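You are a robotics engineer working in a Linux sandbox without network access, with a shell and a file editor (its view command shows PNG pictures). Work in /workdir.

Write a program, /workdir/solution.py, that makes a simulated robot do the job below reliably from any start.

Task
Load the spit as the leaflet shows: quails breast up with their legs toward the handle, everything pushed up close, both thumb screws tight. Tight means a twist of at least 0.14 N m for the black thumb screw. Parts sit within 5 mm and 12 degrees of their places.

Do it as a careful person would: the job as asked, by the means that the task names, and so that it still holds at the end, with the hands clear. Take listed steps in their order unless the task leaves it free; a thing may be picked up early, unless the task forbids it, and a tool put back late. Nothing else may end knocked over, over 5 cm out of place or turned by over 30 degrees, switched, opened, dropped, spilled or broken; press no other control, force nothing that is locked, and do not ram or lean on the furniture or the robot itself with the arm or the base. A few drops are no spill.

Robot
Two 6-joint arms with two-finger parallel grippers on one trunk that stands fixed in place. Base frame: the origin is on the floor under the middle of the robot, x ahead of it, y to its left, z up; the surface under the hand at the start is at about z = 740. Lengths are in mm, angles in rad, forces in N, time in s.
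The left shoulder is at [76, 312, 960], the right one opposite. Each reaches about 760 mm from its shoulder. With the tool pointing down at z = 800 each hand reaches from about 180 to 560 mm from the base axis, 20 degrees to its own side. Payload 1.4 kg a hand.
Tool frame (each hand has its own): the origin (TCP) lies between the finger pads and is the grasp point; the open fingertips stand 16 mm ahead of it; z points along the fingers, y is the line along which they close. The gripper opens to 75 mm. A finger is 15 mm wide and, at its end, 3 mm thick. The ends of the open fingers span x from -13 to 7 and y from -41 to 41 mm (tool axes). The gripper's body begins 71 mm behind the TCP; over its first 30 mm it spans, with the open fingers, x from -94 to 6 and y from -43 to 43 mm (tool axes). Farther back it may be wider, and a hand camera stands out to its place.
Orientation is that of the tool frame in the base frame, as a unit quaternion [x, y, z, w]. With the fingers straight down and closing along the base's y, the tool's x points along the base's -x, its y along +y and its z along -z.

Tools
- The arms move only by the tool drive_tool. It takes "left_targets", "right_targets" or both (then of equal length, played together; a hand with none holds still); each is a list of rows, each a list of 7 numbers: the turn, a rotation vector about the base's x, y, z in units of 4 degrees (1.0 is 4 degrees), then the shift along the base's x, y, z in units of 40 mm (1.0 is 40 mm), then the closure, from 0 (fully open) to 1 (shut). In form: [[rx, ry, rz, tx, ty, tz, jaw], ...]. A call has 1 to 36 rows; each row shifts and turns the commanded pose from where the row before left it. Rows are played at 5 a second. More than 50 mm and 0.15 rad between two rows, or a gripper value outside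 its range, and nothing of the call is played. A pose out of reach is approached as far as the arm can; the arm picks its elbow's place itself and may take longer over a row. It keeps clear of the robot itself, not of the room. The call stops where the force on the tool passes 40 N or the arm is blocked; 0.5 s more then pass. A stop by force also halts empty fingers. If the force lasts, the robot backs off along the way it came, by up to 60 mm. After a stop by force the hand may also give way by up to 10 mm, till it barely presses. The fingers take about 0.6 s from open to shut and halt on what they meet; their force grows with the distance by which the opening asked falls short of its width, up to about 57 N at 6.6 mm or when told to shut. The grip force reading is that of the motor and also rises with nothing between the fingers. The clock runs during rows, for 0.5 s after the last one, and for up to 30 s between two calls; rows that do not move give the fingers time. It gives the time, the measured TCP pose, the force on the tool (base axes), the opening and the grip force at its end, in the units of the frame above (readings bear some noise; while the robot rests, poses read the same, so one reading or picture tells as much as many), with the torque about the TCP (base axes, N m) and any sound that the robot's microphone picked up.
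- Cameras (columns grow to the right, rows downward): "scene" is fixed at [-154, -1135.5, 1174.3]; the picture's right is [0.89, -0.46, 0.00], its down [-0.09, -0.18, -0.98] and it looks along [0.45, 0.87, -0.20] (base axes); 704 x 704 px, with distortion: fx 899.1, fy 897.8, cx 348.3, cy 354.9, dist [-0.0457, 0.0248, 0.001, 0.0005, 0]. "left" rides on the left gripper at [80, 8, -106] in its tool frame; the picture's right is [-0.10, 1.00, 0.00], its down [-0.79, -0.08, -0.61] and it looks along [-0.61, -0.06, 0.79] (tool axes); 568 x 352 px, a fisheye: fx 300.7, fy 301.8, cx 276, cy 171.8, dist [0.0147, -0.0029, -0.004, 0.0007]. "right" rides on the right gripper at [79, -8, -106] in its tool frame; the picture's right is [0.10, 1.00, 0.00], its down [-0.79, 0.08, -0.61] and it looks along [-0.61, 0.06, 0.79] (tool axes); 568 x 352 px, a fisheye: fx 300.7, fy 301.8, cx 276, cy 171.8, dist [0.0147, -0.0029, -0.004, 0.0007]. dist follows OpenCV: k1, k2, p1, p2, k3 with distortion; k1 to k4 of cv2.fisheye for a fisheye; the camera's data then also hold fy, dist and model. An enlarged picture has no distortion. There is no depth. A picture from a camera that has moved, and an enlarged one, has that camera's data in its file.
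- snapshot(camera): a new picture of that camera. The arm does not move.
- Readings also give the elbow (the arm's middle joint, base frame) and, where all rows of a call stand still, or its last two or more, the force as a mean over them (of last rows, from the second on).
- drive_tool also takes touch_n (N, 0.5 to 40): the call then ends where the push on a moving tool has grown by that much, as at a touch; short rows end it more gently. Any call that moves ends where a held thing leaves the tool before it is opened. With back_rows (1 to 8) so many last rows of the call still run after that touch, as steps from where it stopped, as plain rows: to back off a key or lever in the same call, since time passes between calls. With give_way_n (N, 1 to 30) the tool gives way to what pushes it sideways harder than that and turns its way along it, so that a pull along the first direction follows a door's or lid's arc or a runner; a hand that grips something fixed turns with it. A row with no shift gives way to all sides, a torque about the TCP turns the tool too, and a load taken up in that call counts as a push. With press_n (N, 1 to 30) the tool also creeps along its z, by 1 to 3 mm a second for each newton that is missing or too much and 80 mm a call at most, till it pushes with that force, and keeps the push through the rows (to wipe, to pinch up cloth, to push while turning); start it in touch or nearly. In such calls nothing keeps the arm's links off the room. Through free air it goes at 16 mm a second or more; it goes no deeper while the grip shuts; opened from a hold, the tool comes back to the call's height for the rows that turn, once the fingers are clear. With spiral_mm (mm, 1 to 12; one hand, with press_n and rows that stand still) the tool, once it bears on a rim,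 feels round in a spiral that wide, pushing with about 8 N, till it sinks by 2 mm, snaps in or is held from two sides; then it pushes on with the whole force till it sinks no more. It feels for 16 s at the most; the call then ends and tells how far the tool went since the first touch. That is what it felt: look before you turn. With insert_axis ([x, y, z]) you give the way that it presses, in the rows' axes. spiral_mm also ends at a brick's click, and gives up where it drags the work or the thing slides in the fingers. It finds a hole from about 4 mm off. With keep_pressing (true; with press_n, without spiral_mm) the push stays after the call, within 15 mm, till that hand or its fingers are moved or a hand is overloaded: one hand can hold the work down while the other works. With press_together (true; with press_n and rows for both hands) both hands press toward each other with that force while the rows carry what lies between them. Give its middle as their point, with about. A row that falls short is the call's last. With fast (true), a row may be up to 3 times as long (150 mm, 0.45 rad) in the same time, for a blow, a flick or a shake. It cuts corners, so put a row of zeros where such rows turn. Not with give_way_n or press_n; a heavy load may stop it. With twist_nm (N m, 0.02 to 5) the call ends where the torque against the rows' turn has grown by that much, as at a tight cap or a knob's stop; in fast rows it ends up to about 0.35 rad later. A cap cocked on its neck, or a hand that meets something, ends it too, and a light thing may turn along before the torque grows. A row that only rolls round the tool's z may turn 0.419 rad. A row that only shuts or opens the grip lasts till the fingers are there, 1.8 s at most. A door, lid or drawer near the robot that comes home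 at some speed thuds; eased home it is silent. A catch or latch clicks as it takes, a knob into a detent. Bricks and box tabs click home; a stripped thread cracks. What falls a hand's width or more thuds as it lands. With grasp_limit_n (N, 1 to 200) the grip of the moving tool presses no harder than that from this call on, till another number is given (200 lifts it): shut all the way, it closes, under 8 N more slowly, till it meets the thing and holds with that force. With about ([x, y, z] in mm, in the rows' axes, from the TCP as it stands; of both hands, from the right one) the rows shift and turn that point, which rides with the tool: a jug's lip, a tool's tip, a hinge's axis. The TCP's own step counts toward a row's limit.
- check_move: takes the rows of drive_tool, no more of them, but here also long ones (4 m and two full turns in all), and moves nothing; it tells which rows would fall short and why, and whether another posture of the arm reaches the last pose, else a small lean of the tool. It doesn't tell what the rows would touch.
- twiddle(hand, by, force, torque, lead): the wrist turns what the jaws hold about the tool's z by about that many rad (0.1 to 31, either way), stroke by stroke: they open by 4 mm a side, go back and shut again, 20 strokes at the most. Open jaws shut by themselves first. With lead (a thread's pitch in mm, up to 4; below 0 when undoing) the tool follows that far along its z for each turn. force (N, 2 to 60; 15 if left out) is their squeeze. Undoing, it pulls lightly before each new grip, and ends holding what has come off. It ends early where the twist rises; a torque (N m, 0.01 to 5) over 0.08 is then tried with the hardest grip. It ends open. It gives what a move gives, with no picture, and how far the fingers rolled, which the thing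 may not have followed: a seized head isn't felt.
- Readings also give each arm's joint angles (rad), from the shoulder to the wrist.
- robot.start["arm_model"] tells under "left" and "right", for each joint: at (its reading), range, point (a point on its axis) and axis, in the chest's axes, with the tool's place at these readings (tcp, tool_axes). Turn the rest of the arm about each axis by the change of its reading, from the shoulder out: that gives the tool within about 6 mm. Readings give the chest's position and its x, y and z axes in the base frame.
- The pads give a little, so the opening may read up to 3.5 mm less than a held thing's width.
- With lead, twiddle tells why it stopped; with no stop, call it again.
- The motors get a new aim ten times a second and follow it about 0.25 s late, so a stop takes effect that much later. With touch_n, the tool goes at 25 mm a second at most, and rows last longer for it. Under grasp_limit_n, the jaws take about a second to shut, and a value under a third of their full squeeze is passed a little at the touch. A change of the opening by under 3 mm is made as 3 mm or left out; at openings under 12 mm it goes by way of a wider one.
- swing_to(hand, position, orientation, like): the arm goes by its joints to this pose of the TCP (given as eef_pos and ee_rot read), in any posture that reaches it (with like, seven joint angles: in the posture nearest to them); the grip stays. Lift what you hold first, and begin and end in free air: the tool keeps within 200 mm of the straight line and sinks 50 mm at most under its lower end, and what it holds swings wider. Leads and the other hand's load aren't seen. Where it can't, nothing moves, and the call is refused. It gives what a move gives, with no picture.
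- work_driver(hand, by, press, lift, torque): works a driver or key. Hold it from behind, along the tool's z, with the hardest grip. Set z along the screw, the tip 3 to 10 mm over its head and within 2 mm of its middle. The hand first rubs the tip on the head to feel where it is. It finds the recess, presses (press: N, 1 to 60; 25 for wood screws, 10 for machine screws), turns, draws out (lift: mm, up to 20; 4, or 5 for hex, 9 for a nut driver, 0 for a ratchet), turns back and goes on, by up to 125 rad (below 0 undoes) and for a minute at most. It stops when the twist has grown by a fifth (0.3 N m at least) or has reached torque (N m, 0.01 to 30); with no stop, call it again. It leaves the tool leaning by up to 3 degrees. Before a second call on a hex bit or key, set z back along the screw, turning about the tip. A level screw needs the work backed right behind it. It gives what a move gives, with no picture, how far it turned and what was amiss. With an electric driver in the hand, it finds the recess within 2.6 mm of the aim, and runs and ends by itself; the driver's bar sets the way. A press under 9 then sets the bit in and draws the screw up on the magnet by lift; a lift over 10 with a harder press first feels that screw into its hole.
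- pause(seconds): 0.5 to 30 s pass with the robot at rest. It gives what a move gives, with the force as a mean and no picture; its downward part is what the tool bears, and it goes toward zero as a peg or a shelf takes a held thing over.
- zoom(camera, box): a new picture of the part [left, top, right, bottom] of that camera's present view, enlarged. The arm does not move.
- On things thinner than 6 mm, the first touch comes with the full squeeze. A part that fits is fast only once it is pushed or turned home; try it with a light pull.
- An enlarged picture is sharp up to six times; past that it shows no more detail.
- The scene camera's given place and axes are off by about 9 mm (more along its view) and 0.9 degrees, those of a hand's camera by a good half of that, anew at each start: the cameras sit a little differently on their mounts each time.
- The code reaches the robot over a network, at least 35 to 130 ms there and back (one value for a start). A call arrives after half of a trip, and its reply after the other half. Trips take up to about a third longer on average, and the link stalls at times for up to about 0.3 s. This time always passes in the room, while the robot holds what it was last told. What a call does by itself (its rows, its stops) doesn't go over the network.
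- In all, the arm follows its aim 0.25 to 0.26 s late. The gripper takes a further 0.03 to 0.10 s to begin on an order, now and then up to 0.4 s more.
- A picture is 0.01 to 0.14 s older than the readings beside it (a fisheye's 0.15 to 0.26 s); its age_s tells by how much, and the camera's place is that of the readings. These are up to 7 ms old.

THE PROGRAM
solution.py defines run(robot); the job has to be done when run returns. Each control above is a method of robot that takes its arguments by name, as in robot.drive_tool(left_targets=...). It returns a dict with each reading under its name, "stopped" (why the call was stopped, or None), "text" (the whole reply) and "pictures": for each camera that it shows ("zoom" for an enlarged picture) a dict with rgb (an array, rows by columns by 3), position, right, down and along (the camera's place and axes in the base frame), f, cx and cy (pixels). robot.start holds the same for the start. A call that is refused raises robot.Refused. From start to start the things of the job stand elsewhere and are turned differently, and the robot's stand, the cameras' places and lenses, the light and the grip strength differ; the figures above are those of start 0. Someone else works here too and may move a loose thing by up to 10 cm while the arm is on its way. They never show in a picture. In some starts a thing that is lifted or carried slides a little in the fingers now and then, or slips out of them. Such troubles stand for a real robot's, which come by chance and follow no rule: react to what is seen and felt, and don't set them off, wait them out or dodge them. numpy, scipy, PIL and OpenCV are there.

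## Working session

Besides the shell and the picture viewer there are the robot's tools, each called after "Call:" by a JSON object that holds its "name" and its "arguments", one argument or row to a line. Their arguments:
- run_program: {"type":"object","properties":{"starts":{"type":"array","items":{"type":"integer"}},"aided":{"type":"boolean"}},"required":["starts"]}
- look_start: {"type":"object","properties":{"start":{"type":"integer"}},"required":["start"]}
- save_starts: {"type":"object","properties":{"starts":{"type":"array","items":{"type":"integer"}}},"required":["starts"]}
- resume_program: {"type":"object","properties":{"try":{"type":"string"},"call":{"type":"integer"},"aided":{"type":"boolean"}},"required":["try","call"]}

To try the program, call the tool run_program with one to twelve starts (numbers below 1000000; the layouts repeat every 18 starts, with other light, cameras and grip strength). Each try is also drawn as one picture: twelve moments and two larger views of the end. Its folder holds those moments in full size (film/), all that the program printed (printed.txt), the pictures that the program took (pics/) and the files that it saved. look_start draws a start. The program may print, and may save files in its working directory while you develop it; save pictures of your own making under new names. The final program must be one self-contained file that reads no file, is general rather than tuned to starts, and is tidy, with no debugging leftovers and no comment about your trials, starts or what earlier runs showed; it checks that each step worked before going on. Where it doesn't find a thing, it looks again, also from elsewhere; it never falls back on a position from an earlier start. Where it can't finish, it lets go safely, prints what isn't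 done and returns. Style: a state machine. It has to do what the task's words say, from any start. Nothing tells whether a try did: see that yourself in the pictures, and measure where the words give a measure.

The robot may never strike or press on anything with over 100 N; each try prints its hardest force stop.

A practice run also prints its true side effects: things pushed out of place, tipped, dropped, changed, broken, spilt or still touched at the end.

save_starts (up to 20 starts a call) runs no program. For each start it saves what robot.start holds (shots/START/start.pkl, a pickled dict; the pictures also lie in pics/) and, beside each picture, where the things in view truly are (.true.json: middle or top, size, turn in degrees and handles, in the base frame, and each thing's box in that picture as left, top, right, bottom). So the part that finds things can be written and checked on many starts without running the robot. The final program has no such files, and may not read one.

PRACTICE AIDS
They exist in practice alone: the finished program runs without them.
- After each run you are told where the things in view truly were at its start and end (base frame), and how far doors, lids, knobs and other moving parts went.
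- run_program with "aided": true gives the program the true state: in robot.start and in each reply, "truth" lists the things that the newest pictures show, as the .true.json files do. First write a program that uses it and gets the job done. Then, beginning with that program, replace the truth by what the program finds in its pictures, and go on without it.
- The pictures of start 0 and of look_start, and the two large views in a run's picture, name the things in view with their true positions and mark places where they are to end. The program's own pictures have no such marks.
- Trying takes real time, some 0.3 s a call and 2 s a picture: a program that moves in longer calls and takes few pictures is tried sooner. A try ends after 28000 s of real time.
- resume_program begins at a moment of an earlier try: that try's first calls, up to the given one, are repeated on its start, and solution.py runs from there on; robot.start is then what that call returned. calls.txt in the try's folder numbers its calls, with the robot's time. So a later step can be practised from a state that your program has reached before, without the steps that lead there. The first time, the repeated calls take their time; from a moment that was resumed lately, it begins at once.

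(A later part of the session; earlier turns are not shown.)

```bash
cd /workdir && cat src/a_base.py src/b_robot.py
```

```text
"""Loads a quail spit with a two-armed robot, as the leaflet shows."""
import collections
import contextlib
import copy
import functools
import heapq
import itertools

import cv2
import numpy as np
from scipy.linalg import block_diag
from scipy.sparse.csgraph import dijkstra
from scipy.spatial.transform import Rotation

# ---------------------------------------------------------------------------
# Geometry helpers (mm, rad; poses are 4 x 4 matrices)
# ---------------------------------------------------------------------------
EX, EY, EZ = np.eye(3)
deg = np.radians


def turn(vector):
    return cv2.Rodrigues(np.asarray(vector, float))[0]


def turn_vector(matrix):
    return Rotation.from_matrix(matrix).as_rotvec()


def pose(rotation=None, position=(0, 0, 0)):
    T = np.eye(4)
    if rotation is not None:
        T[:3, :3] = rotation
    T[:3, 3] = position
    return T


def inverse(T):
    return pose(T[:3, :3].T, -T[:3, :3].T @ T[:3, 3])


def apply(T, points):
    return np.asarray(points, float) @ T[:3, :3].T + T[:3, 3]


def shifted(T, shift):
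    return pose(T[:3, :3], T[:3, 3] + shift)


def turned(T, vector, about):
    """T turned by a rotation vector about a point, both in the base frame."""
    R = turn(vector)
    return pose(R @ T[:3, :3], about + R @ (T[:3, 3] - about))


def difference(A, B):
    """Rotation vector and shift that lead from pose B to pose A."""
    return np.r_[turn_vector(A[:3, :3] @ B[:3, :3].T), A[:3, 3] - B[:3, 3]]


def between(A, B, share):
    d = difference(B, A) * share
    return pose(turn(d[:3]) @ A[:3, :3], A[:3, 3] + d[3:])


def unit(v):
    v = np.asarray(v, float)
    return v / np.maximum(np.linalg.norm(v, axis=-1, keepdims=True), 1e-12)


def norm(v):
    return np.linalg.norm(v, axis=-1)


def skew(v):
    return np.cross(np.eye(3), v[..., None, :])


def axes_from(y, z):
    """Rotation with the given z axis and its y axis as near as can be to y."""
    z = unit(z)
    x = unit(np.cross(y, z))
    return np.c_[x, np.cross(z, x), z]


class Trouble(Exception):
    """A step did not work out."""


class Missing(Trouble):
    """A part is not where it was thought to be."""


class Stuck(Exception):
    """There is no point in trying on."""


# ---------------------------------------------------------------------------
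# Arm kinematics (side: +1 left, -1 right)
# ---------------------------------------------------------------------------
JOINT_LOW = np.array([-2.583, -1.536, 0.035, -1.536, 0.035, -2.059])
JOINT_HIGH = np.array([3.019, 2.059, 3.054, 1.536, 3.107, 2.059])
UPPER_ARM, FOREARM, ELBOW_BEND, WRIST_LINK = 264.0, 252.24, 0.2402, 74.1
WRIST_TO_TCP = np.array([44.0, 0.0, 166.3])
BORNE = np.array([1.2, 1.0, 0.45, 0.95]) * (np.arange(4) >= np.array([[4], [0], [1], [2], [3], [4]]))  # kg on each joint


def shoulder(side):
    return np.array([60.0, 300.0 * side, 960.0])


def chain(q, side):
    """Tool pose, and a point on each joint's axis with that axis."""
    out = np.array([np.cos(q[0]), -side * np.sin(q[0]), 0.0])
    across = np.array([-out[1], out[0], 0.0])

    def link(angle):
        return out * np.sin(angle) + EZ * np.cos(angle)

    pitch = q[1] + q[2] + q[3]
    p0 = shoulder(side)
    p1 = p0 + 20 * out
    p2 = p1 + UPPER_ARM * link(q[1])
    p3 = p2 + FOREARM * link(q[1] + q[2] - ELBOW_BEND)
    p4 = p3 + WRIST_LINK * link(pitch)
    swing = link(pitch - np.pi / 2)
    R = np.array([-swing, across, link(pitch)]).T
    R = turn(swing * side * (q[4] - np.pi / 2)) @ R @ turn(-side * q[5] * EZ)
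    axes = np.array([-side * EZ, across, across, across, side * swing, -side * R[:, 2]])
    return pose(R, p4 + R @ WRIST_TO_TCP), np.array([p0, p1, p2, p3, p4, p4]), axes


def forward(q, side):
    return chain(q, side)[0]


def jacobian(q, side):
    """Rows: turn (rad) and shift (mm) of the tool for each joint."""
    T, points, axes = chain(q, side)
    return np.r_[axes.T, np.cross(axes, T[:3, 3] - points).T]


def solve_joints(T, side):
    """Joint angles for a tool pose, or None beyond the arm's length."""
    R = T[:3, :3]
    wrist = T[:3, 3] - R @ WRIST_TO_TCP - shoulder(side)
    heading = np.arctan2(wrist[1], wrist[0])
    out = np.array([np.cos(heading), np.sin(heading), 0.0])
    z = R[:, 2]
    pitch = np.arctan2(z @ out, z[2]) % (2 * np.pi)
    swing = EZ * np.sin(pitch) - out * np.cos(pitch)
    u = wrist @ out - 20 - WRIST_LINK * np.sin(pitch)
    v = wrist[2] - WRIST_LINK * np.cos(pitch)
    c = (u * u + v * v - UPPER_ARM ** 2 - FOREARM ** 2) / (2 * UPPER_ARM * FOREARM)
    if abs(c) > 1:
        return None
    elbow = np.arccos(c)
    lean = np.arctan2(u, v) - np.arctan2(FOREARM * np.sin(elbow), UPPER_ARM + FOREARM * c)
    sideways = np.clip(z[1] * out[0] - z[0] * out[1], -1, 1)
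    return np.array([-side * heading, lean, elbow + ELBOW_BEND, pitch - lean - elbow - ELBOW_BEND,
                     np.pi / 2 + side * np.arcsin(sideways),
                     -side * np.arctan2(swing @ R[:, 1], -swing @ R[:, 0])])


def gravity_load(q, side):
    """The torque (N m) that the arm's own weight puts on each joint."""
    T, points, axes = chain(q, side)
    centres = np.r_[(points[1:4] + points[2:5]) / 2, [points[4] + 65 * T[:3, 2]]]
    levers = (centres[:, :2] - points[:, None, :2]) * BORNE[..., None]
    return (axes[:, 1::-1] * [1, -1] * levers.sum(1)).sum(1) * 9.8e-3

# ---------------------------------------------------------------------------
# Cameras
# ---------------------------------------------------------------------------
class View:
    """A picture with the calibrated pose of its camera."""

    def __init__(self, picture, T):
        self.rgb = picture["rgb"]
        self.T = T
        self.focal = np.array([picture["f"], picture.get("fy", picture["f"])], float)
        self.centre = np.array([picture["cx"], picture["cy"]], float)
        self.dist = picture["dist"] if picture.get("model") == "fisheye" else None
        self.size = np.array(self.rgb.shape[1::-1])
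        self.blind = np.zeros(self.rgb.shape[:2], bool)
        self.screens = []

    @property
    def eye(self):
        return self.T[:3, 3]

    def scale(self, point):
        """Pixels to a millimetre at a point."""
        return self.focal[0] / norm(point - self.eye)

    def slopes(self, blur):
        """Change of log brightness over one blur width: along columns and rows, for each colour."""
        return self._slopes(2 ** (round(2 * np.log2(blur)) / 2))

    @functools.lru_cache(maxsize=10)
    def _slopes(self, blur):
        smooth = cv2.GaussianBlur(np.log(self.rgb.astype(np.float32) + 25), (0, 0), blur)
        return np.concatenate([cv2.Sobel(smooth, -1, *way, ksize=1, scale=blur / 2) for way in ((1, 0), (0, 1))], 2)

    def _fisheye(self, angle):
        return 1 + sum(k * angle ** (2 * i + 2) for i, k in enumerate(self.dist))

    def project(self, points):
        local = (np.asarray(points, float) - self.eye) @ self.T[:3, :3]
        if self.dist is None:
            scale = 1 / np.maximum(local[..., 2], 1e-3)
        else:
            radius = np.maximum(norm(local[..., :2]), 1e-9)
            angle = np.minimum(np.arctan2(radius, local[..., 2]), 1.5)
            scale = angle * self._fisheye(angle) / radius
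        return local[..., :2] * scale[..., None] * self.focal + self.centre

    def local_rays(self, pixels):
        xy = (np.asarray(pixels, float) - self.centre) / self.focal
        if self.dist is None:
            return unit(np.concatenate([xy, np.ones_like(xy[..., :1])], -1))
        radius = angle = np.maximum(norm(xy), 1e-9)
        for _ in range(5):
            angle = radius / self._fisheye(angle)
        return np.concatenate([xy * (np.sin(angle) / radius)[..., None], np.cos(angle)[..., None]], -1)

    def cover(self, things, above=0.0, border=1.2):
        """Marks the part of the picture that things take up as blind, but for pieces that are not above a height."""
        mask = self.blind.astype(np.uint8)
        for thing in things:
            for corners in thing.shape.pieces:
                corners = apply(thing.T, corners)
                if ((corners - self.eye) @ self.T[:3, 2]).min() > 10 and corners[:, 2].max() > above:
                    hull = cv2.convexHull(np.clip(self.project(corners), -9000, 9000).astype(np.int32))
                    cv2.fillConvexPoly(mask, hull, 1)
                    cv2.polylines(mask, [hull], True, 1, 1 + int(2 * border * self.scale(thing.place)))
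        self.blind = mask > 0

    def shows(self, pixels, border=2):
        """Which pixels lie in the picture and are not hidden by the hand."""
        inside = ((pixels >= border) & (pixels < self.size - 1 - border)).all(-1)
        index = np.where(inside[..., None], np.rint(pixels), 0).astype(int)
        return inside & ~self.blind[index[..., 1], index[..., 0]]


def camera_pose(picture):
    axes = np.array([picture["right"], picture["down"], picture["along"]], float).T
    return pose(Rotation.from_matrix(axes).as_matrix(), picture["position"])


# ---------------------------------------------------------------------------
# Arms: soft joints with friction and backlash, driven through Cartesian rows
# ---------------------------------------------------------------------------
FRICTION = np.array([[7.2, 8.2, 8.6, 20.2, 16.3, 15.3], [0, 2.4, 1.9, 3.6, 7.5, 0]]) * 1e-3  # rad, and rad for each N m
SAG = np.array([[0, -1.1, -5.5, 0, 0, 0], [0, -0.5, 0.5, 0, -4.2, 0]]) * 1e-3
BACKLASH = deg([0.19, 0.07, 0.0, 0.04, 0.09, 0.08])
STIFFNESS = np.array([75.0, 75.0, 75.0, 10.0, 10.0, 10.0])
GIVE = deg([0.0, 0.07, 0.045, 0.5, 0.55, 0.0])
WORKING_POSTURE = np.array([0.0, 0.3, 1.8, 1.04, np.pi / 2, 0.0])
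FULL_OPENING = 75.0


class Arm:
    """One arm. Its poses and joint angles are the true ones, after calibration."""

    def __init__(self, robot, name, side):
        self.robot, self.name, self.side, self.partner = robot, name, side, None
        self.motors = np.delete(robot.start["arm_model"][name]["at"], 2)
        self.command = forward(self.motors, side)
        self.aim = self.motors.copy()
        self.wide_picture = robot.start["pictures"][name]
        self.nominal_mount = inverse(self.command) @ camera_pose(self.wide_picture)
        self.set_calibration(np.zeros(19))
        self.play = np.zeros(6)
        self.own_lag, self.recent_lag = np.zeros((2, 6)), np.zeros(6)
        self.way, self.taut, self.strain = np.zeros(6), np.zeros(6), np.zeros(6)
        self.opening = self.width = FULL_OPENING
        self.stopped, self.in_step, self.rested, self.calls, self.twist = None, False, False, 0, 0.0
        self.held, self.grasp, self.held_width, self.taken_at = None, None, 0.0, None

    def set_calibration(self, values):
        """Six joint offsets, the camera's mount, the shoulder's turn, the tool's shift and the amount of backlash."""
        self.calibration, self.offsets, self.slack = values, values[:6], 1 + values[18]
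        self.mount = self.nominal_mount @ pose(turn(values[6:9]), values[9:12])
        self.base = turned(np.eye(4), values[12:15], shoulder(self.side))
        exact, offset = (forward(WORKING_POSTURE + share * self.offsets, self.side)[:3, 3] for share in (0, 1))
        self.shift = exact - offset + values[15:18]

    def shift_at(self, q):
        """The tool's shift makes up for the joint offsets in the working posture; it fades as the arm stretches."""
        bend = (q[2] - ELBOW_BEND) / 2
        x, y, z = self.shift
        lengthwise = np.sin(q[1] + bend) * (x * np.cos(q[0]) - y * self.side * np.sin(q[0])) + z * np.cos(q[1] + bend)
        return self.shift * min(1, 36 * np.sin(bend) / max(abs(lengthwise), 1e-6))

    def joints_for(self, motors, play):
        q = motors + self.offsets + play * self.slack
        return q + GIVE * gravity_load(q, self.side)

    def motors_for(self, q):
        return q - self.offsets - GIVE * gravity_load(q - GIVE * gravity_load(q, self.side), self.side)

    def tool_at(self, q):
        return self.base @ shifted(forward(q, self.side), self.shift_at(q))

    @property
    def q(self):
        return self.joints_for(self.motors, self.play)

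    @property
    def tool(self):
        return self.tool_at(self.q)

    @property
    def held_pose(self):
        return self.tool @ inverse(self.grasp)

    def reach(self, T, margin=0.07):
        """Joint angles for a tool pose, or None if a joint would be near its end."""
        T, shift = inverse(self.base) @ T, 0.3 * self.shift
        for _ in range(6):
            q = solve_joints(shifted(T, -shift), self.side)
            if q is None:
                return None
            used, shift = shift, self.shift_at(q)
            if norm(shift - used) < 0.1:
                break
        if q[2] < ELBOW_BEND + 0.22 + 2 * margin:
            return None
        motors = q - self.offsets
        return q if min((motors - JOINT_LOW).min(), (JOINT_HIGH - motors).min()) > margin else None

    # -- readings
    def read(self, reply):
        motors = np.delete(reply[self.name + "_joint angles"], 2)
        self.play = np.clip(self.play - (motors - self.motors), -BACKLASH, BACKLASH)
        self.motors, self.twist = motors, reply[self.name + "_torque"][2]
        self.width, self.stopped, self.rested = reply[self.name + "_width"], reply["stopped"], False

    def rest(self):
        """The joints creep on for a moment after a move, and pictures lag."""
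        if not self.rested:
            self.read(self.robot.pause(seconds=0.5))
            self.rested = True

    def lose_aim(self, reason):
        """After a stop the robot aims at where the arm stands; that is known only roughly until the next swing."""
        self.stopped, self.in_step = reason, False
        self.aim, self.taut, self.strain = self.motors.copy(), np.zeros(6), np.zeros(6)
        self.command = forward(self.aim, self.side)

    def regain_aim(self):
        """Gives the robot an absolute aim, so that its rows count from a known pose again."""
        self.aim, self.taut = np.clip(self.motors, JOINT_LOW + 0.03, JOINT_HIGH - 0.03), np.zeros(6)
        self.command = forward(self.aim, self.side)
        try:
            self.read(self.robot.swing_to(hand=self.name, position=self.command[:3, 3].tolist(),
                                          orientation=Rotation.from_matrix(self.command[:3, :3]).as_quat().tolist(),
                                          like=np.insert(self.aim, 2, 0).tolist()))
            self.in_step, self.calls = True, 0
        except self.robot.Refused:
            pass

    def keep_in_step(self):
        """In free air: regains the aim if it is lost, or if it may have drifted over many calls."""
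        if not self.in_step or (self.calls > 35 and not self.held):
            self.regain_aim()

    def snapshot(self):
        self.rest()
        return self._view(self.robot.snapshot(camera=self.name)["pictures"][self.name])

    def zoom(self, point, size):
        """Enlarged picture of about so many mm round a point."""
        self.rest()
        wide = View(self.wide_picture, self.tool @ self.mount)
        half = np.clip(wide.focal[0] * size / 2 / norm(point - wide.eye), 40, wide.size[1] / 2 - 1)
        middle = np.clip(wide.project(point), half, wide.size - half - 0.01)
        box = [float(v) for v in np.r_[middle - half, middle + half]]
        return self._view(self.robot.zoom(camera=self.name, box=box)["pictures"]["zoom"])

    def _view(self, picture):
        view = View(picture, self.tool @ self.mount)
        view.cover(hand_at(self.tool, self.width))
        return view

    # -- rows
    def lag_at(self, q, way):
        """How far each joint stays behind its aim when it comes to q, going its way (+1 or -1)."""
        load = gravity_load(q, self.side)
        own = np.where(way > 0, *self.own_lag) * np.abs(way)
        return SAG[0] + SAG[1] * load + way * (FRICTION[0] + FRICTION[1] * np.abs(load)) + own

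    def aims_along(self, path, load=None):
        """Motor aims that make the joints follow a path in spite of their friction and backlash.

        load is the torque (N m) and force (N) that the tool is to exert by the end of the path."""
        aims = []
        previous = start = self.q
        lead = self.aim - self.strain - self.motors - self.play * self.slack
        first_strain, self.strain = self.strain, np.zeros(6)
        if load is not None:
            self.strain = jacobian(path[-1], self.side).T @ (load * [1, 1, 1, 1e-3, 1e-3, 1e-3]) / STIFFNESS
        for i, q in enumerate(path):
            moves = np.abs(q - previous) > 0.0011
            self.way = np.where(moves, np.sign(q - previous), self.way)
            self.taut = np.where((self.way == self.taut) & (np.abs(q - start) < 0.15), self.taut, 0)
            lag = self.lag_at(q, self.way) + self.recent_lag * np.exp(-norm(q - start)) - 0.002 * self.way * (self.taut == 0)
            lead = np.where(moves, lag + self.way * BACKLASH * self.slack, lead)
            previous = np.where(moves, q, previous)
            strain = first_strain + (self.strain - first_strain) * (i + 1) / len(path)
            aims.append(self.motors_for(previous) + lead + strain)
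        return aims

    def rows_to(self, aims, openings):
        """Rows of drive_tool that lead through the motor aims."""
        rows = []
        for aim, opening in zip(aims, openings):
            aim = np.clip(aim, JOINT_LOW + 0.01, JOINT_HIGH - 0.01)
            aim[2] = max(aim[2], ELBOW_BEND + 0.12)
            size = difference(forward(aim, self.side), self.command)
            count = int(max(norm(size[:3]) / 0.135, norm(size[3:]) / 45)) + 1
            for share in np.arange(1, count + 1) / count:
                T = forward(self.aim + (aim - self.aim) * share, self.side)
                step = difference(T, self.command)
                closure = float(np.clip(1 - opening / FULL_OPENING, 0, 1))
                rows.append([*map(float, step[:3] / deg(4)), *map(float, step[3:] / 40), closure])
                self.command = T
            self.aim, self.opening = aim, opening
        return rows

    def learn_lag(self, before):
        """Notes how far each joint stays behind its aim after a move in free air."""
        step = self.motors - before
        self.recent_lag *= np.exp(-norm(step))
        surprise = np.clip(self.aim - self.motors - self.lag_at(self.q, self.way) - self.recent_lag, -0.02, 0.02)
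        moved = step * self.way > 0.001
        stuck = ~moved & (surprise * self.way > -0.002) & (self.way != 0)
        self.own_lag += 0.08 * surprise * moved * [self.way > 0, self.way < 0]
        self.recent_lag += 0.6 * surprise * moved + (surprise + 0.0005 * self.way) * stuck
        self.own_lag, self.recent_lag = np.clip(self.own_lag, -0.012, 0.012), np.clip(self.recent_lag, -0.022, 0.022)
        self.taut = np.where(moved | stuck, self.way, self.taut)

    # -- paths
    def joint_path(self, goal, start=None):
        start = self.q if start is None else start
        marks = [forward(start + (goal - start) * s, self.side) for s in np.linspace(0, 1, 5)]
        steps = np.array([difference(b, a) for a, b in zip(marks, marks[1:])])
        rows = max(norm(steps[:, :3]).sum() / 0.12, norm(steps[:, 3:]).sum() / 39, np.abs(goal - start).max() / 0.15)
        return [start + (goal - start) * s for s in eased(rows)]

    def straight_path(self, goal, step=12.0, start=None):
        start = self.tool if start is None else start
        d = difference(goal, start)
        rows = max(norm(d[3:]) / step, norm(d[:3]) * 200 / step)
        path = [self.reach(between(start, goal, s), 0.02) for s in eased(rows)]
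        path = list(itertools.dropwhile(lambda q: q is None, path))
        if not path or any(q is None for q in path):
            raise Trouble("a straight move leaves the reach of the %s arm" % self.name)
        return path

    # -- moves
    def follow(self, path, load=None, opening=None, **options):
        opening = self.opening if opening is None else opening
        before = self.motors
        aims = self.aims_along(path, load)
        drive({self: self.rows_to(aims + aims[-1:], itertools.repeat(opening))}, **options)
        if load is None and not self.stopped:
            self.learn_lag(before)
        if self.held and self.stopped:
            self.read(self.robot.pause(seconds=1.0) | {"stopped": self.stopped})
        if self.held and self.width < 0.6 * self.held_width:
            thing, self.held = self.held, None
            thing.put(self.held_pose)
            raise Missing("the %s has slipped out of the %s hand" % (thing.name, self.name))

    def settle(self, goal, tolerance=1.0, tries=6, loose=()):
        """Works the tool onto a pose, moving as few joints as will do, since each one sticks and slips.

        Along the directions in loose the place matters little. Returns the miss that is left."""
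        weights = np.diag([90.0, 90.0, 90.0, 1.0, 1.0, 1.0])
        for direction in loose:
            weights[3:, 3:] -= 0.75 * np.outer(direction, direction)
        for attempt in range(tries + 1):
            miss = weights @ difference(goal, self.tool)
            if norm(miss) < tolerance or attempt == tries:
                return norm(miss)
            q, options = self.q, []
            effects = weights @ jacobian(q, self.side)
            for chosen in itertools.product((0, 1), repeat=6):
                step = np.linalg.lstsq(effects * chosen, miss, rcond=1e-6)[0]
                step /= max(1, np.abs(step).max() / 0.09, -step[2] / max(q[2] - ELBOW_BEND - 0.22, 1e-3))
                scatter = np.where(np.sign(step) == self.taut, 0.0018, 0.003) + np.maximum(0.004 - np.abs(step), 0)
                options.append((norm(miss - effects @ step) ** 2 + ((effects * chosen * scatter) ** 2).sum(), step))
            self.follow([q + min(options[1:], key=lambda option: option[0])[1]])

    def glide(self, goal, step=12.0, **options):
        self.follow(self.straight_path(goal, step), **options)

    def slide(self, start, direction, distance, limit, step=10.0, free=0.0):
        """Moves the tool along a line from the pose start, pushing with at most limit N. Returns how far it got.

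        Up to the distance free nothing is expected in the way."""
        force, stuck = 0.0, False
        done = (self.tool[:3, 3] - start[:3, 3]) @ direction
        while done < distance - 1.2:
            ahead = min(done + (3 if stuck else np.clip(free - done, step, 70 if self.held else 40)), distance)
            unloaded = ahead <= free and force < 1 and not self.held
            self.follow(self.straight_path(shifted(start, ahead * direction), np.clip((ahead - done) / 3, 5, 20)),
                        load=None if unloaded else np.r_[0, 0, 0, force * direction])
            before, done = done, (self.tool[:3, 3] - start[:3, 3]) @ direction
            stuck = done - before < 0.3 * (ahead - before)
            if not self.in_step:
                self.regain_aim()
                break
            if stuck and force >= limit:
                break
            force = np.clip(force + (0.5 * limit if stuck else 0.15 * (ahead - done)), 0, limit)
        if force > 1:
            self.follow([self.q], load=np.zeros(6))
        return done

    def relax(self):
        """Takes the strain out of the joints, so that the hand stays put when it lets go."""
        self.strain, self.taut = np.zeros(6), np.zeros(6)
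        drive({self: self.rows_to([self.motors + self.lag_at(self.q, np.zeros(6))], [self.opening])})

    def glide_toward(self, goal, step=8.0, **options):
        """Moves the tool as far toward a pose as the arm can reach."""
        for share in np.linspace(1, 0.1, 10):
            if self.reach(between(self.tool, goal, share), 0.03) is not None:
                return self.glide(between(self.tool, goal, share), step, **options)

    def withdraw(self, shift):
        self.glide_toward(shifted(self.tool, shift))

    def set_fingers(self, opening, **options):
        drive({self: self.rows_to([self.aim], [opening])}, **options)


def eased(rows):
    """Shares of a way, one for each row, that start and end gently."""
    count = int(np.ceil(rows)) + (2 if rows > 2 else 0)
    speed = np.minimum(1, np.minimum(np.arange(1, count + 1), np.arange(count, 0, -1) - 0.4) / 2.2)
    return np.cumsum(speed) / speed.sum() if count > 1 else np.ones(1)


def drive(rows_of, **options):
    """Plays rows for one arm or both. A stop of one resets the aim of both."""
    count = max(map(len, rows_of.values()))
    padded = {arm: rows + [[0.0] * 6 + rows[-1][6:]] * (count - len(rows)) for arm, rows in rows_of.items()}
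    robot = next(iter(rows_of)).robot
    for first in range(0, count, 36):
        reply = robot.drive_tool(**{arm.name + "_targets": rows[first:first + 36] for arm, rows in padded.items()},
                                 **options)
        for arm in rows_of:
            arm.read(reply)
            arm.calls += 1
        if reply["stopped"] or any("out of reach" in key for key in reply):
            for either in (arm, arm.partner):
                either.read(reply)
                either.lose_aim(reply["stopped"] or "out of reach")
            break
    return reply
```

```bash
cd /workdir && cat src/i_hands.py && cat exp_common.py && cat S && ls && ls runs 2>/dev/null | tail -30
```

```text
# ---------------------------------------------------------------------------
# Handling parts
# ---------------------------------------------------------------------------
class Hands:
    """Taking, checking and putting down parts. upset: the kinds of part that may lie any way up."""

    def __init__(self, robot):
        self.arms = left, right = Arm(robot, "left", 1), Arm(robot, "right", -1)
        left.partner, right.partner = right, left
        self.world = World()
        self.upset = {"screw"}

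    def use(self, arm, opening=None):
        """Gets the other arm out of the way and sets the fingers, at a place where they have room for it."""
        if norm(arm.partner.q - PARKED) > 0.2:
            self.world.beside(arm).travel(arm.partner, PARKED)
        if opening is not None and abs(opening - arm.opening) > 1:
            if any(self.world.arm_gap(arm, arm.q, 2.0, width) < 2 for width in np.linspace(arm.width, opening, 4)[1:]):
                self.world.travel(arm, READY)
            arm.set_fingers(opening, grasp_limit_n=20)

    def nearest_arm(self, point):
        return self.arms[0 if point[1] > 0 else 1]

    def go(self, arm, tool):
        q = arm.reach(tool, 0.04)
        if q is None:
            raise Trouble("the %s arm does not reach where it has to go" % arm.name)
        self.world.travel(arm, q)

    def close_views(self, point, size, count, target=(), arm=None, wishes=None):
        """Enlarged views of a point from several sides."""
        arm, views = arm or self.nearest_arm(point), []
        self.use(arm, FULL_OPENING)
        for wish in wishes or [None] * count:
            lines = [unit(point - view.eye) for view in views]
            self.world.travel(arm, self.world.viewpoint(arm, point, target, lines, wish=wish))
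            views.append(arm.zoom(point, size))
        return views

    def views_of(self, thing, count):
        views = self.close_views(thing.place, view_size(thing), count, [thing])
        return self.world.screen(views, thing.place, view_size(thing) / 2, [thing])

    def observe(self, thing, count=2):
        """Measures a part that lies on the table."""
        name, views, toppled = thing.name, self.views_of(thing, count), is_toppled(thing)
        T, found = locate_lying(name, swung(thing.T, EZ, (0, -0.12, 0.12, -0.25, 0.25)), grid([12, 12, 6]), views, toppled)
        if found < kind_of(name).sure + 0.1:
            found, T = max((found, T), fit_at_spot(name, np.r_[thing.place[:2], TABLE], views, True),
                           key=lambda result: result[0])
        if name == "quail" or (name == "handle" and wrong_way_round(T, views)):
            other = locate_lying(name, swung(T @ HALF_TURN, EZ, (0, -0.12, 0.12)), grid([16, 16, 4]), views, toppled)
            T, found = other if name == "handle" or other[1] > found + 0.06 else (T, found)
        if found < kind_of(name).sure:
            raise Missing("the %s is not where it was" % name)
        error = T[2, 3] - settled(name, T)[2, 3]
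        sight = np.mean([unit(T[:3, 3] - view.eye) for view in views], 0)  # A false height comes of a false distance.
        thing.put(shifted(T, 0.6 * error * sight / max(-sight[2], 0.5) * (abs(error) < 8 and name not in ("quail", "screw"))))
        if name == "handle":
            self.check_socket(thing, views)

    def check_socket(self, handle, views):
        """A handle's eight sides do not tell how its square socket lies; a look into its end does."""
        fits = socket_fits(handle.T, views)
        if np.max(fits, initial=0) < 0.45:
            with contextlib.suppress(Trouble):
                wish = unit(handle.T[:3, 0] - 0.7 * EZ)
                fits += socket_fits(handle.T, self.close_views(apply(handle.T, -50 * EX), 70, 1, [handle], wishes=[wish]))
        if sum(other - same for same, other in fits) > 0.12:
            handle.put(handle.T @ rolled(np.pi / 4))

    def last_look(self, arm, thing):
        """The pose of a part as seen by the hand that is about to touch it, if that hand can see it."""
        view, = self.world.screen([arm.zoom(thing.place, view_size(thing))], thing.place, 50, [thing])
        whole, _ = thing.shape.outline(apply(inverse(thing.T), view.eye))
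        if len(edges_in_view(thing.shape, thing.T, view)[0]) < 0.2 * len(whole):
            return thing.T
        sight = unit(thing.place - view.eye)
        level = unit(np.cross(sight, EZ))
        other = np.cross(level, sight) * [2.2, 2.2, 1]  # The part's height is known better than its place.
        shifts = grid([7, 7, 0], 1.0) @ [level, other / (other @ np.cross(level, sight)), sight]
        T, found = locate(thing.name, swung(thing.T, EZ, (0, -0.08, 0.08)), shifts, [view], (0.03, 0.03, 0.05, 1.5, 1.5, 1.2))
        if found < 0.85 * kind_of(thing.name).sure:
            self.world.bad_poses.append(backed(arm.tool, -APPROACH))
            raise Missing("the %s is not where it was" % thing.name)
        return T

    def take(self, arm, thing, option, look=True):
        """Shuts the fingers on a part, after a last look at it from close by."""
        self.use(arm, min(option.width + option.spare, FULL_OPENING))
        self.go(arm, backed(thing.T @ option.T, APPROACH))
        T = self.last_look(arm, thing) if look else thing.T
        goal = T @ option.T
        arm.glide(backed(goal, 12))
        arm.settle(backed(goal, 12), 1.8, 2, [goal[:3, 2]])
        arm.glide(goal, 5)
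        if arm.settle(goal, 1.2, 3) > 3 and arm.settle(goal, 2.0, 3) > 4:
            raise self.world.failure(goal, "the fingers do not get round the %s" % thing.name)
        grasp, slack = inverse(T) @ arm.tool, 10.5 if thing.name == "quail" else 2.5
        arm.set_fingers(0, grasp_limit_n=kind_of(thing.name).squeeze)
        if not -slack - option.give < arm.width - option.width < slack:
            raise self.world.failure(goal, "the fingers did not get hold of the %s" % thing.name)
        arm.held, arm.grasp, arm.held_width, arm.taken_at = thing, grasp, arm.width, None

    def lift(self, arm, thing, option):
        """Takes a part and raises it, or draws it out where there is no room above."""
        self.take(arm, thing, option)
        back = -APPROACH * arm.tool[:3, 2]

        def room(shift):
            pieces = [piece for share in (0.5, 1) for piece in hand_at(shifted(arm.tool, share * shift), arm.width)]
            return self.world.gap(pieces + [Thing("", thing.shape, shifted(arm.held_pose, shift))], (thing,), 4.0)

        arm.taken_at = arm.tool, max((24 * EZ, 14 * EZ + back / 2, back), key=room)
        arm.withdraw(arm.taken_at[1])

    def drag(self, arm, thing, tool, shift):
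        """Draws a part along the table under the tips of the shut fingers."""
        tips, push = apply(tool, 16 * EZ), np.r_[0, 0, 0, -3 * EZ]
        self.use(arm, 0)
        self.go(arm, shifted(tool, 6 * EZ))
        above = shifted(tool, apply(self.last_look(arm, thing) @ inverse(thing.T), tips) - tips + 6 * EZ)
        if arm.settle(above, 1.5, 4) > 5:
            raise self.world.failure(tool, "the fingers do not get over the %s" % thing.name)
        if arm.slide(above, -EZ, 14.5, 2.0, 5) > 13:
            raise self.world.failure(tool, "the fingers do not touch the %s" % thing.name)
        start = arm.tool
        arm.follow([arm.q], load=push)
        arm.glide(shifted(start, shift), 8, load=push)
        thing.put(dragged(thing, difference(arm.tool, start)[3:] * [1, 1, 0]))
        arm.follow([arm.q], load=np.zeros(6))
        arm.withdraw(10 * EZ)

    def view_of_hold(self, arm, centre=(0, 0, 0)):
        """An enlarged view of the held part, round a point in its frame."""
        thing, place = arm.held, apply(arm.held_pose, centre)
        return self.world.screen([arm.zoom(place, view_size(thing) + 25)], place, 50, [thing, *self.world.named("rod")])[0]

    def check_hold(self, arm, centre=(0, 0, 0)):
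        """Measures how the held part sits in the fingers; returns the view."""
        view, name = self.view_of_hold(arm, centre), arm.held.name
        tool, soft, sure = arm.tool, name == "quail", kind_of(name).sure
        tips, spread = apply(tool, (0, 0, 8)), (0.05, 0.06, 0.08, 3, 3, 3) if soft else (0.05, 0.05, 0.05, 1.5, 1.5, 1.5)

        def slipped(slides, pitches, yaws, shifts):
            guesses = [shifted(T, slide * tool[:3, 2]) for pitched in swung(arm.held_pose, tool[:3, 1], pitches, tips)
                       for T in swung(pitched, tool[:3, 2], yaws, tips) for slide in slides]
            return locate(name, guesses, shifts @ tool[:3, :3].T, [view], spread)

        if soft:
            little = (0, 5), (0,), (0, -0.1, 0.1, -0.2, 0.2), grid([5, 6, 0], 1.0)
            much = (2, 10, 18), (0, -0.15, 0.15, -0.3, 0.3), (0, -0.15, 0.15), grid([12, 5, 0], 1.5)
        else:
            little, much = ((0,), (0,), (0,), grid([2, 0, 2], 1.0)), ((0,), np.arange(-4, 5) * 0.1, (0,), grid([9, 3, 6], 1.5))
        T, found = slipped(*little)
        if found < sure + 0.11:
            wider = slipped(*much)
            T, found = wider if wider[1] > found + 0.07 else (T, found)
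        if found < (1.1 if soft else 0.6) * sure:
            raise Trouble("the %s does not sit in the fingers as it should" % name)
        nearer = 0.03 * soft * (view.eye - T[:3, 3])  # From close by a quail looks a little smaller than its model.
        arm.grasp = inverse(shifted(T, nearer)) @ tool
        return view

    def let_go(self, arm, spare):
        """Opens the fingers, at first only so far that the part settles between them, and draws the hand back."""
        thing, width = arm.held, arm.width
        arm.relax()
        thing.put(arm.held_pose)
        arm.held = None
        if spare > 10:
            arm.set_fingers(width + 4.5)
        arm.set_fingers(min(width + spare, FULL_OPENING))
        arm.withdraw(-35 * arm.tool[:3, 2])

    def put_down(self, arm, tool, way_out=22 * EZ, doubt=0.0):
        """Brings the hand to about a pose, against way_out, until its load touches the table; then lets go."""
        thing, out = arm.held, unit(way_out)
        tool = shifted(tool, max(TABLE - 3 - apply(tool @ inverse(arm.grasp), thing.shape.corners)[:, 2].min(), 0) * EZ)
        self.go(arm, shifted(tool, way_out))
        start = shifted(tool, (7 + doubt) * out)
        arm.glide(start)
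        arm.settle(start, 2.0, 1)
        arm.slide(start, -out, 9 + doubt, 1.0, 5)
        self.let_go(arm, 10)
        thing.put(settled(thing.name, thing.T))

import pickle,time,os,sys,glob,traceback
np.set_printoptions(precision=1,suppress=True,linewidth=220,formatter={'float_kind':lambda x:'%.1f'%x})
def flat(p,yaw): return pose(turn([0,0,yaw]),p)
def show(T): return '%s x%s z%s'%(T[:3,3],np.round(T[:3,0]*57.3,1),np.round(T[:3,2]*57.3,1))
def dif(A,B):
    d=difference(A,B); return 'r%s d%s'%(d[:3]*57.3,d[3:])
def overlay(v,items=()):
    im=v.rgb[...,::-1].copy()
    for shape,T in items:
        for a in edges_in_view(shape,T,v)[1]: cv2.circle(im,tuple(int(x) for x in a*8),8,(0,0,255),-1,cv2.LINE_AA,3)
    return im
def pic(name,v,items=()): cv2.imwrite(name+'.png',overlay(v,items))
def montage(ims,n=3,size=400,name='m.png'):
    m=[cv2.resize(cv2.imread(i) if isinstance(i,str) else i if isinstance(i,np.ndarray) else i.rgb[...,::-1],(size,size)) for i in ims]; m+=[m[0]*0]*(-len(m)%n)
    cv2.imwrite(name,np.vstack([np.hstack(m[i:i+n]) for i in range(0,len(m),n)]))
SPENT=collections.defaultdict(lambda:np.zeros(3)); LOG=[]; ROBOT=[None]
def log(*a):
    r=ROBOT[0]
    with open('log.txt','a') as f: print('%4d'%(r.calls if r else 0),*a,file=f)
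class Proxy:
    def __init__(s,r,calls=0): s.r=r; s.calls=calls; s.start=r.start; s.Refused=r.Refused; s.last=s.read=r.start; s.truth=r.start.get('truth',[]); ROBOT[0]=s
    def __getattr__(s,n):
        f=getattr(s.r,n)
        def g(**k):
            s.calls+=1; t0=time.time(); before=s.last.get('time',0); s.last=f(**k); SPENT[n]+=np.array([1,time.time()-t0,s.last.get('time',before)-before])
            if 'left_width' in s.last: s.read=s.last
            if s.last.get('truth'): s.truth=s.last['truth']
            odd={a:b for a,b in s.last.items() if (a=='stopped' and b) or 'reach' in a or 'sound' in a or 'hear' in a}
            if odd: log('!!',n,str(odd)[:250])
            return s.last
        return g
def save(path,obj):
    class P(pickle.Pickler):
        def persistent_id(s,o):
            if isinstance(o,Proxy): return 'robot'
            if isinstance(o,type) and globals().get(o.__name__) is o: return o.__name__
            if isinstance(o,Shape):
                for k,v in globals().items():
                    if v is o: return k
    with open(path,'wb') as f: P(f,2).dump(obj)
def load_state(path,robot=None):
    class U(pickle.Unpickler):
        def persistent_load(s,p): return robot if p=='robot' else globals()[p]
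    return U(open(path,'rb')).load()
def key_of(r): return '%.1f_%d'%(r['time'],round(sum(r['left_joint angles'])*1e3+sum(r['right_joint angles'])*1e3))
def checkpoint(robot,name,state):
    r=robot.last if 'left_joint angles' in robot.last else robot.pause(seconds=.5)
    save('/workdir/state/%s.pkl'%key_of(r),(robot.calls,state)); log('CHECK',name,'call',robot.calls,'t',r['time'])
def restore(robot):
    p=Proxy(robot)
    if robot.start['time']<1: return p,None
    path='/workdir/state/%s.pkl'%key_of(robot.start)
    if not os.path.exists(path):
        path=min(glob.glob('/workdir/state/*.pkl'),key=lambda f:abs(float(os.path.basename(f).split('_')[0])-robot.start['time'])+.1*abs(int(f[:-4].split('_')[1])-int(key_of(robot.start).split('_')[1]))); print('nearest',path,key_of(robot.start))
    p.calls,state=load_state(path,p); return p,state
TRUE_NAME={'bearing':'bearing','end fork':'end fork','double fork':'double','quail':'raw quail','handle':'handle','screw':'black'}
EEF={0:(248.3,483.6),1:(290.1,418.7),2:(265.7,457.6),3:(290.6,410.6),4:(247.5,479.0),5:(289.2,425.9),6:(303.5,134.8),7:(273.7,456.1),8:(298.5,155.8),9:(308.0,303.0),10:(272.8,440.9),11:(282.5,424.5),12:(270.3,446.4),13:(259.7,461.7),14:(293.0,410.8),15:(295.4,159.8),16:(275.2,447.1),17:(279.7,427.4)}
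def which_start(robot): return next((k for k,p in EEF.items() if norm(np.subtract(robot.start['left_eef_pos'][:2],p))<.3),-1)
def true_of(name,P):
    c=[t for t in ROBOT[0].truth if TRUE_NAME.get(name,name) in t['name']]
    return min(c,key=lambda t:norm(np.array(t['centre'])-P)) if c else None
def true_near(name,P):
    c=[t for t in ROBOT[0].truth if TRUE_NAME.get(name,name) in t['name']] if ROBOT[0] else []
    if not c: return ''
    t=min(c,key=lambda t:norm(np.array(t['centre'])-P)); return 'TRUE %s y%d t%d'%([int(x) for x in t['centre']],t['yaw'],t['tilt'])
def spy():
    G=globals()
    def wrap(owner,name,after):
        f=owner[name] if isinstance(owner,dict) else getattr(owner,name)
        def g(*a,**k):
            t0=time.time(); r=f(*a,**k); after(r,time.time()-t0,*a,**k); return r
        owner.__setitem__(name,g) if isinstance(owner,dict) else setattr(owner,name,g)
    def located(r,dt,name,guesses,shifts,views,spread):
        T,f=r; who=sys._getframe(2).f_code.co_name
        if who in('locate_lying','slipped','locate_across'): who=sys._getframe(3).f_code.co_name
        if who not in('fit_at_spot','take_stock') or (len(guesses)<9 and f>.35 and len(views)<4): log(' ',who,name,'%.2f'%f,T[:3,3],'y%.1f'%np.degrees(np.arctan2(T[1,0],T[0,0])),dif(inverse(guesses[len(guesses)//2*(who=='fit_at_spot')])@T,np.eye(4)),true_near(name,T[:3,3]))
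        if len(views)>3: return
        if who in('<genexpr>','seen_miss'): who='miss%d%s'%(views[0].call%10,name[0])
        thin=[copy.copy(v) for v in views]
        for v in thin: v.rgb=None; v.blind=np.packbits(v.blind)
        if hasattr(views[0],'call') and (who!='fit_at_spot' or len(guesses)<9): save('f%04d_%s_%s.pkl'%(ROBOT[0].calls,who,name[:2]),dict(name=name,guesses=guesses,shifts=shifts.astype(np.float32),views=thin,spread=spread,T=T,f=f,truth=true_near(name,T[:3,3])))
        if who=='fit_at_spot' and (len(guesses)>9 or f<.4): return
        cv2.imwrite('f%04d_%s.jpg'%(ROBOT[0].calls,who),np.hstack([cv2.resize(overlay(v,[(kind_of(name).shape,T)]),(400,400)) for v in views[:3]]))
    wrap(G,'locate',located)
    def searched(r,dt,shape,guesses,shifts,views,*a,**k):
        if shape in(COLLAR,ROD_END):
            log('  gauge fit %.2f'%r[1]); cv2.imwrite('f%04d_gauge.jpg'%ROBOT[0].calls,np.hstack([cv2.resize(overlay(v,[(shape,r[0])]),(400,400)) for v in views[:3]]))
    wrap(G,'search',searched)
    wrap(G,'wrong_way_round',lambda r,dt,*a:log('  wrong way',r))
    wrap(G,'socket_fits',lambda r,dt,*a:log('  socket',np.array(r).ravel()*100))
    wrap(G,'is_black',lambda r,dt,T,vs:log('  not black',T[:3,3],true_near('screw',T[:3,3])) if not r and len(vs)<4 else 0)
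    wrap(Arm,'_view',lambda v,dt,*a:setattr(v,'call',ROBOT[0].calls))
    wrap(Arm,'slide',lambda r,dt,arm,start,d,dist,limit,*a,**k:log('  slide',arm.name,'%.1f/%.1f'%(r,dist),dif(arm.tool,shifted(start,r*d)),arm.width))
    wrap(Arm,'settle',lambda r,dt,arm,goal,tol=1,*a,**k:log('  settle miss %.1f'%r,dif(arm.tool,goal),sys._getframe(2).f_code.co_name) if r>1.5*tol else 0)
    wrap(Loader,'rod_error',lambda r,dt,*a:log('  rod_error',r))
    wrap(Loader,'sight',lambda r,dt,j,arm:log('  sight',show(j.on_rod(arm.held_pose)),'roll %.0f'%(57.3*j.roll(arm.held_pose))))
    wrap(Loader,'best_reach',lambda r,dt,j,thing,o,s,goal,*a:log('  best_reach',r[0].name,show(r[1].T),'from %.0f to %.0f goal %.0f'%(s,r[2],goal),'%.1fs'%dt))
    wrap(G,'plan_transfer',lambda r,dt,*a:log('  transfer',r[0].arm.name,'c%.1f'%r[0].cost,show(r[0].grip.T),'to',show(r[1]),'%.1fs'%dt))
    wrap(Hands,'take',lambda r,dt,j,arm,thing,o,**k:log('  took',arm.name,thing.name,arm.width,show(o.T)))
    wrap(G,'best_mount',lambda r,dt,*a:log('  best_mount %.1f'%r[0],a[1].name,a[1].place) if sys._getframe(2).f_code.co_name in('fetch','clear') else 0)
    wrap(Finder,'identify',lambda r,dt,j,spot,names,vs:log('  identify',len(vs),spot[:2],len(names),'%.2f'%r[0],r[1].name,show(r[1].T),true_near(r[1].name,r[1].place)) if r[0]>.4 or len(vs)==3 else 0)
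    wrap(Finder,'measure_rod',lambda r,dt,j:log('  rod',show(j.rod.T),j.length))
    wrap(Loader,'measure_on_rod',lambda r,dt,j,ts,*a:[log('  on rod',t.name,show(j.on_rod(t.T)),'roll %.0f'%(57.3*j.roll(t.T)),true_near(t.name,t.place)) for t in ts])
    wrap(Screwer,'measure_screw',lambda r,dt,j,t,f:log('  sunk %.1f'%r,show(t.T),show(f.T),true_near('screw',t.place)))
    wrap(Screwer,'best_swing',lambda r,dt,*a:log('  swing',r[0].name,show(r[1].T),r[2:],'%.1fs'%dt))
    wrap(Screwer,'best_azimuth',lambda r,dt,*a:log('  azimuth',r) if sys._getframe(2).f_code.co_name=='hover' else 0)
    wrap(Screwer,'seen_miss',lambda r,dt,j,arm,f:log('  MISS',r,'tip',apply(arm.held_pose,SCREW_REACH*EX),'lines',*[unit(f.place+21*EZ-(a.tool@a.mount)[:3,3])*57.3 for a in (arm,arm.partner)],arm.width,true_near('screw',arm.held_pose[:3,3])))
    wrap(Hands,'drag',lambda r,dt,j,arm,t,tool,sh:log('  dragged',t.name,arm.name,show(tool),sh,t.place))
    follow=Arm.follow
    def followed(arm,path,*a,**k):
        b=arm.tool; before=arm.motors; follow(arm,path,*a,**k)
        with open('lag.txt','a') as f: print(ROBOT[0].calls,arm.side,int(k.get('load') is not None or bool(a) or bool(arm.stopped)),int(arm.held is not None),len(path),*('%.4f'%x for x in np.r_[before,arm.motors,arm.aim,arm.way,path[-1],arm.q,arm.strain]),sys._getframe(1).f_code.co_name,sys._getframe(2).f_code.co_name,file=f)
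        if 'twist_nm' in k: log('  stroke',dif(arm.tool,b),np.array(ROBOT[0].read[arm.name+'_torque'])*100,arm.width,arm.stopped)
    Arm.follow=followed
    let_go=Hands.let_go
    def letting(j,arm,spare):
        t=arm.held; up=t.name=='quail' and j.rod and j.on_spit(arm.held_pose)
        log('  let_go',t.name,show(j.on_rod(arm.held_pose)))
        if up and ROBOT[0].truth: ROBOT[0].snapshot(camera=arm.name); log('    before',true_near(t.name,arm.held_pose[:3,3]),'rod',j.rod.place,j.slot(j.station(arm.held_pose))[:3,3])
        let_go(j,arm,spare)
        if up and ROBOT[0].truth: ROBOT[0].snapshot(camera=arm.name); log('    after',true_near(t.name,t.place))
    Hands.let_go=letting
    trouble=Trouble.__init__
    def troubled(e,*a):
        trouble(e,*a); log('TROUBLE',type(e).__name__,*a,[f.name for f in traceback.extract_stack()[-9:-1] if f.name not in('g','enter','run')])
    Trouble.__init__=troubled
View.__setstate__=lambda s,d:s.__dict__.update({k:v for k,v in d.items() if k not in('_slopes','maps')})
#!/bin/bash
awk -v a=$3 -v b=$4 '$1>=a && $1<=b' /workdir/runs/$1_start$2/log.txt | grep -v "fit_at_spot\|take_stock\|CHECK\|best_mount\|fit_on_rod\|rod_error\|wrong way${6:+\|$6}" | sed "s/\['_run_module_as_main', '_run_code', '<module>', //; s/; the commanded pose is now the measured one//" | cut -c1-${5:-160}
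L
LG
S
TQ
__pycache__
build.sh
dev.py
e.py
ed1.py
ed10.py
ed11.py
ed12.py
ed13.py
ed14.py
ed15.py
ed16.py
ed2.py
ed3.py
ed4.py
ed5.py
ed6.py
ed7.py
ed8.py
ed9.py
exp10.py
exp5.py
exp6.py
exp7.py
exp8.py
exp9.py
exp_common.py
layouts.py
lg.py
lib.py
lint.py
m1.txt
m2.py
m2.txt
mj.py
mock.py
mont.py
mp.py
o1.txt
o2.txt
old
pics
q1.py
q2.py
q3.py
q4.py
q5.py
q6.py
q7.py
qb.py
qe.py
qm.py
qm2.py
qm3.py
qo.py
qt.py
qt2.py
qt3.py
qt4.py
qt5.py
qt6.py
qv.py
rodcases.pkl
runs
screw_dev.py
shots
show_truth.py
skills_dev.py
solution.py
src
start0
state
surveys
t1.py
t10.py
t11.py
t12.py
t13.py
t14.py
t15.py
t16.py
t17.py
t18.py
t19.py
t2.py
t20.py
t21.py
t22.py
t23.py
t24.py
t25.py
t26.py
t27.py
t3.py
t30.py
t31.py
t32.py
t33.py
t34.py
t35.py
t36.py
t37.py
t38.py
t39.py
t4.py
t40.py
t41.py
t42.py
t43.py
t44.py
t45.py
t46.py
t47.py
t48.py
t49.py
t5.py
t50.py
t51.py
t52.py
t53.py
t54.py
t55.py
t56.py
t57.py
t58.py
t5m.py
t6.py
t7.py
t8.py
t9.py
tv.py
v
048_start12
048_start13
048_start14
048_start17
048_start2
048_start27
048_start6
049_start0
049_start1
049_start13
049_start14
049_start15
049_start17
049_start3
049_start4
049_start7
049_start8
050_start20
050_start22
050_start23
050_start24
050_start26
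050_start28
050_start29
050_start30
050_start31
050_start34
050_start35
050_start45
051_start26
```

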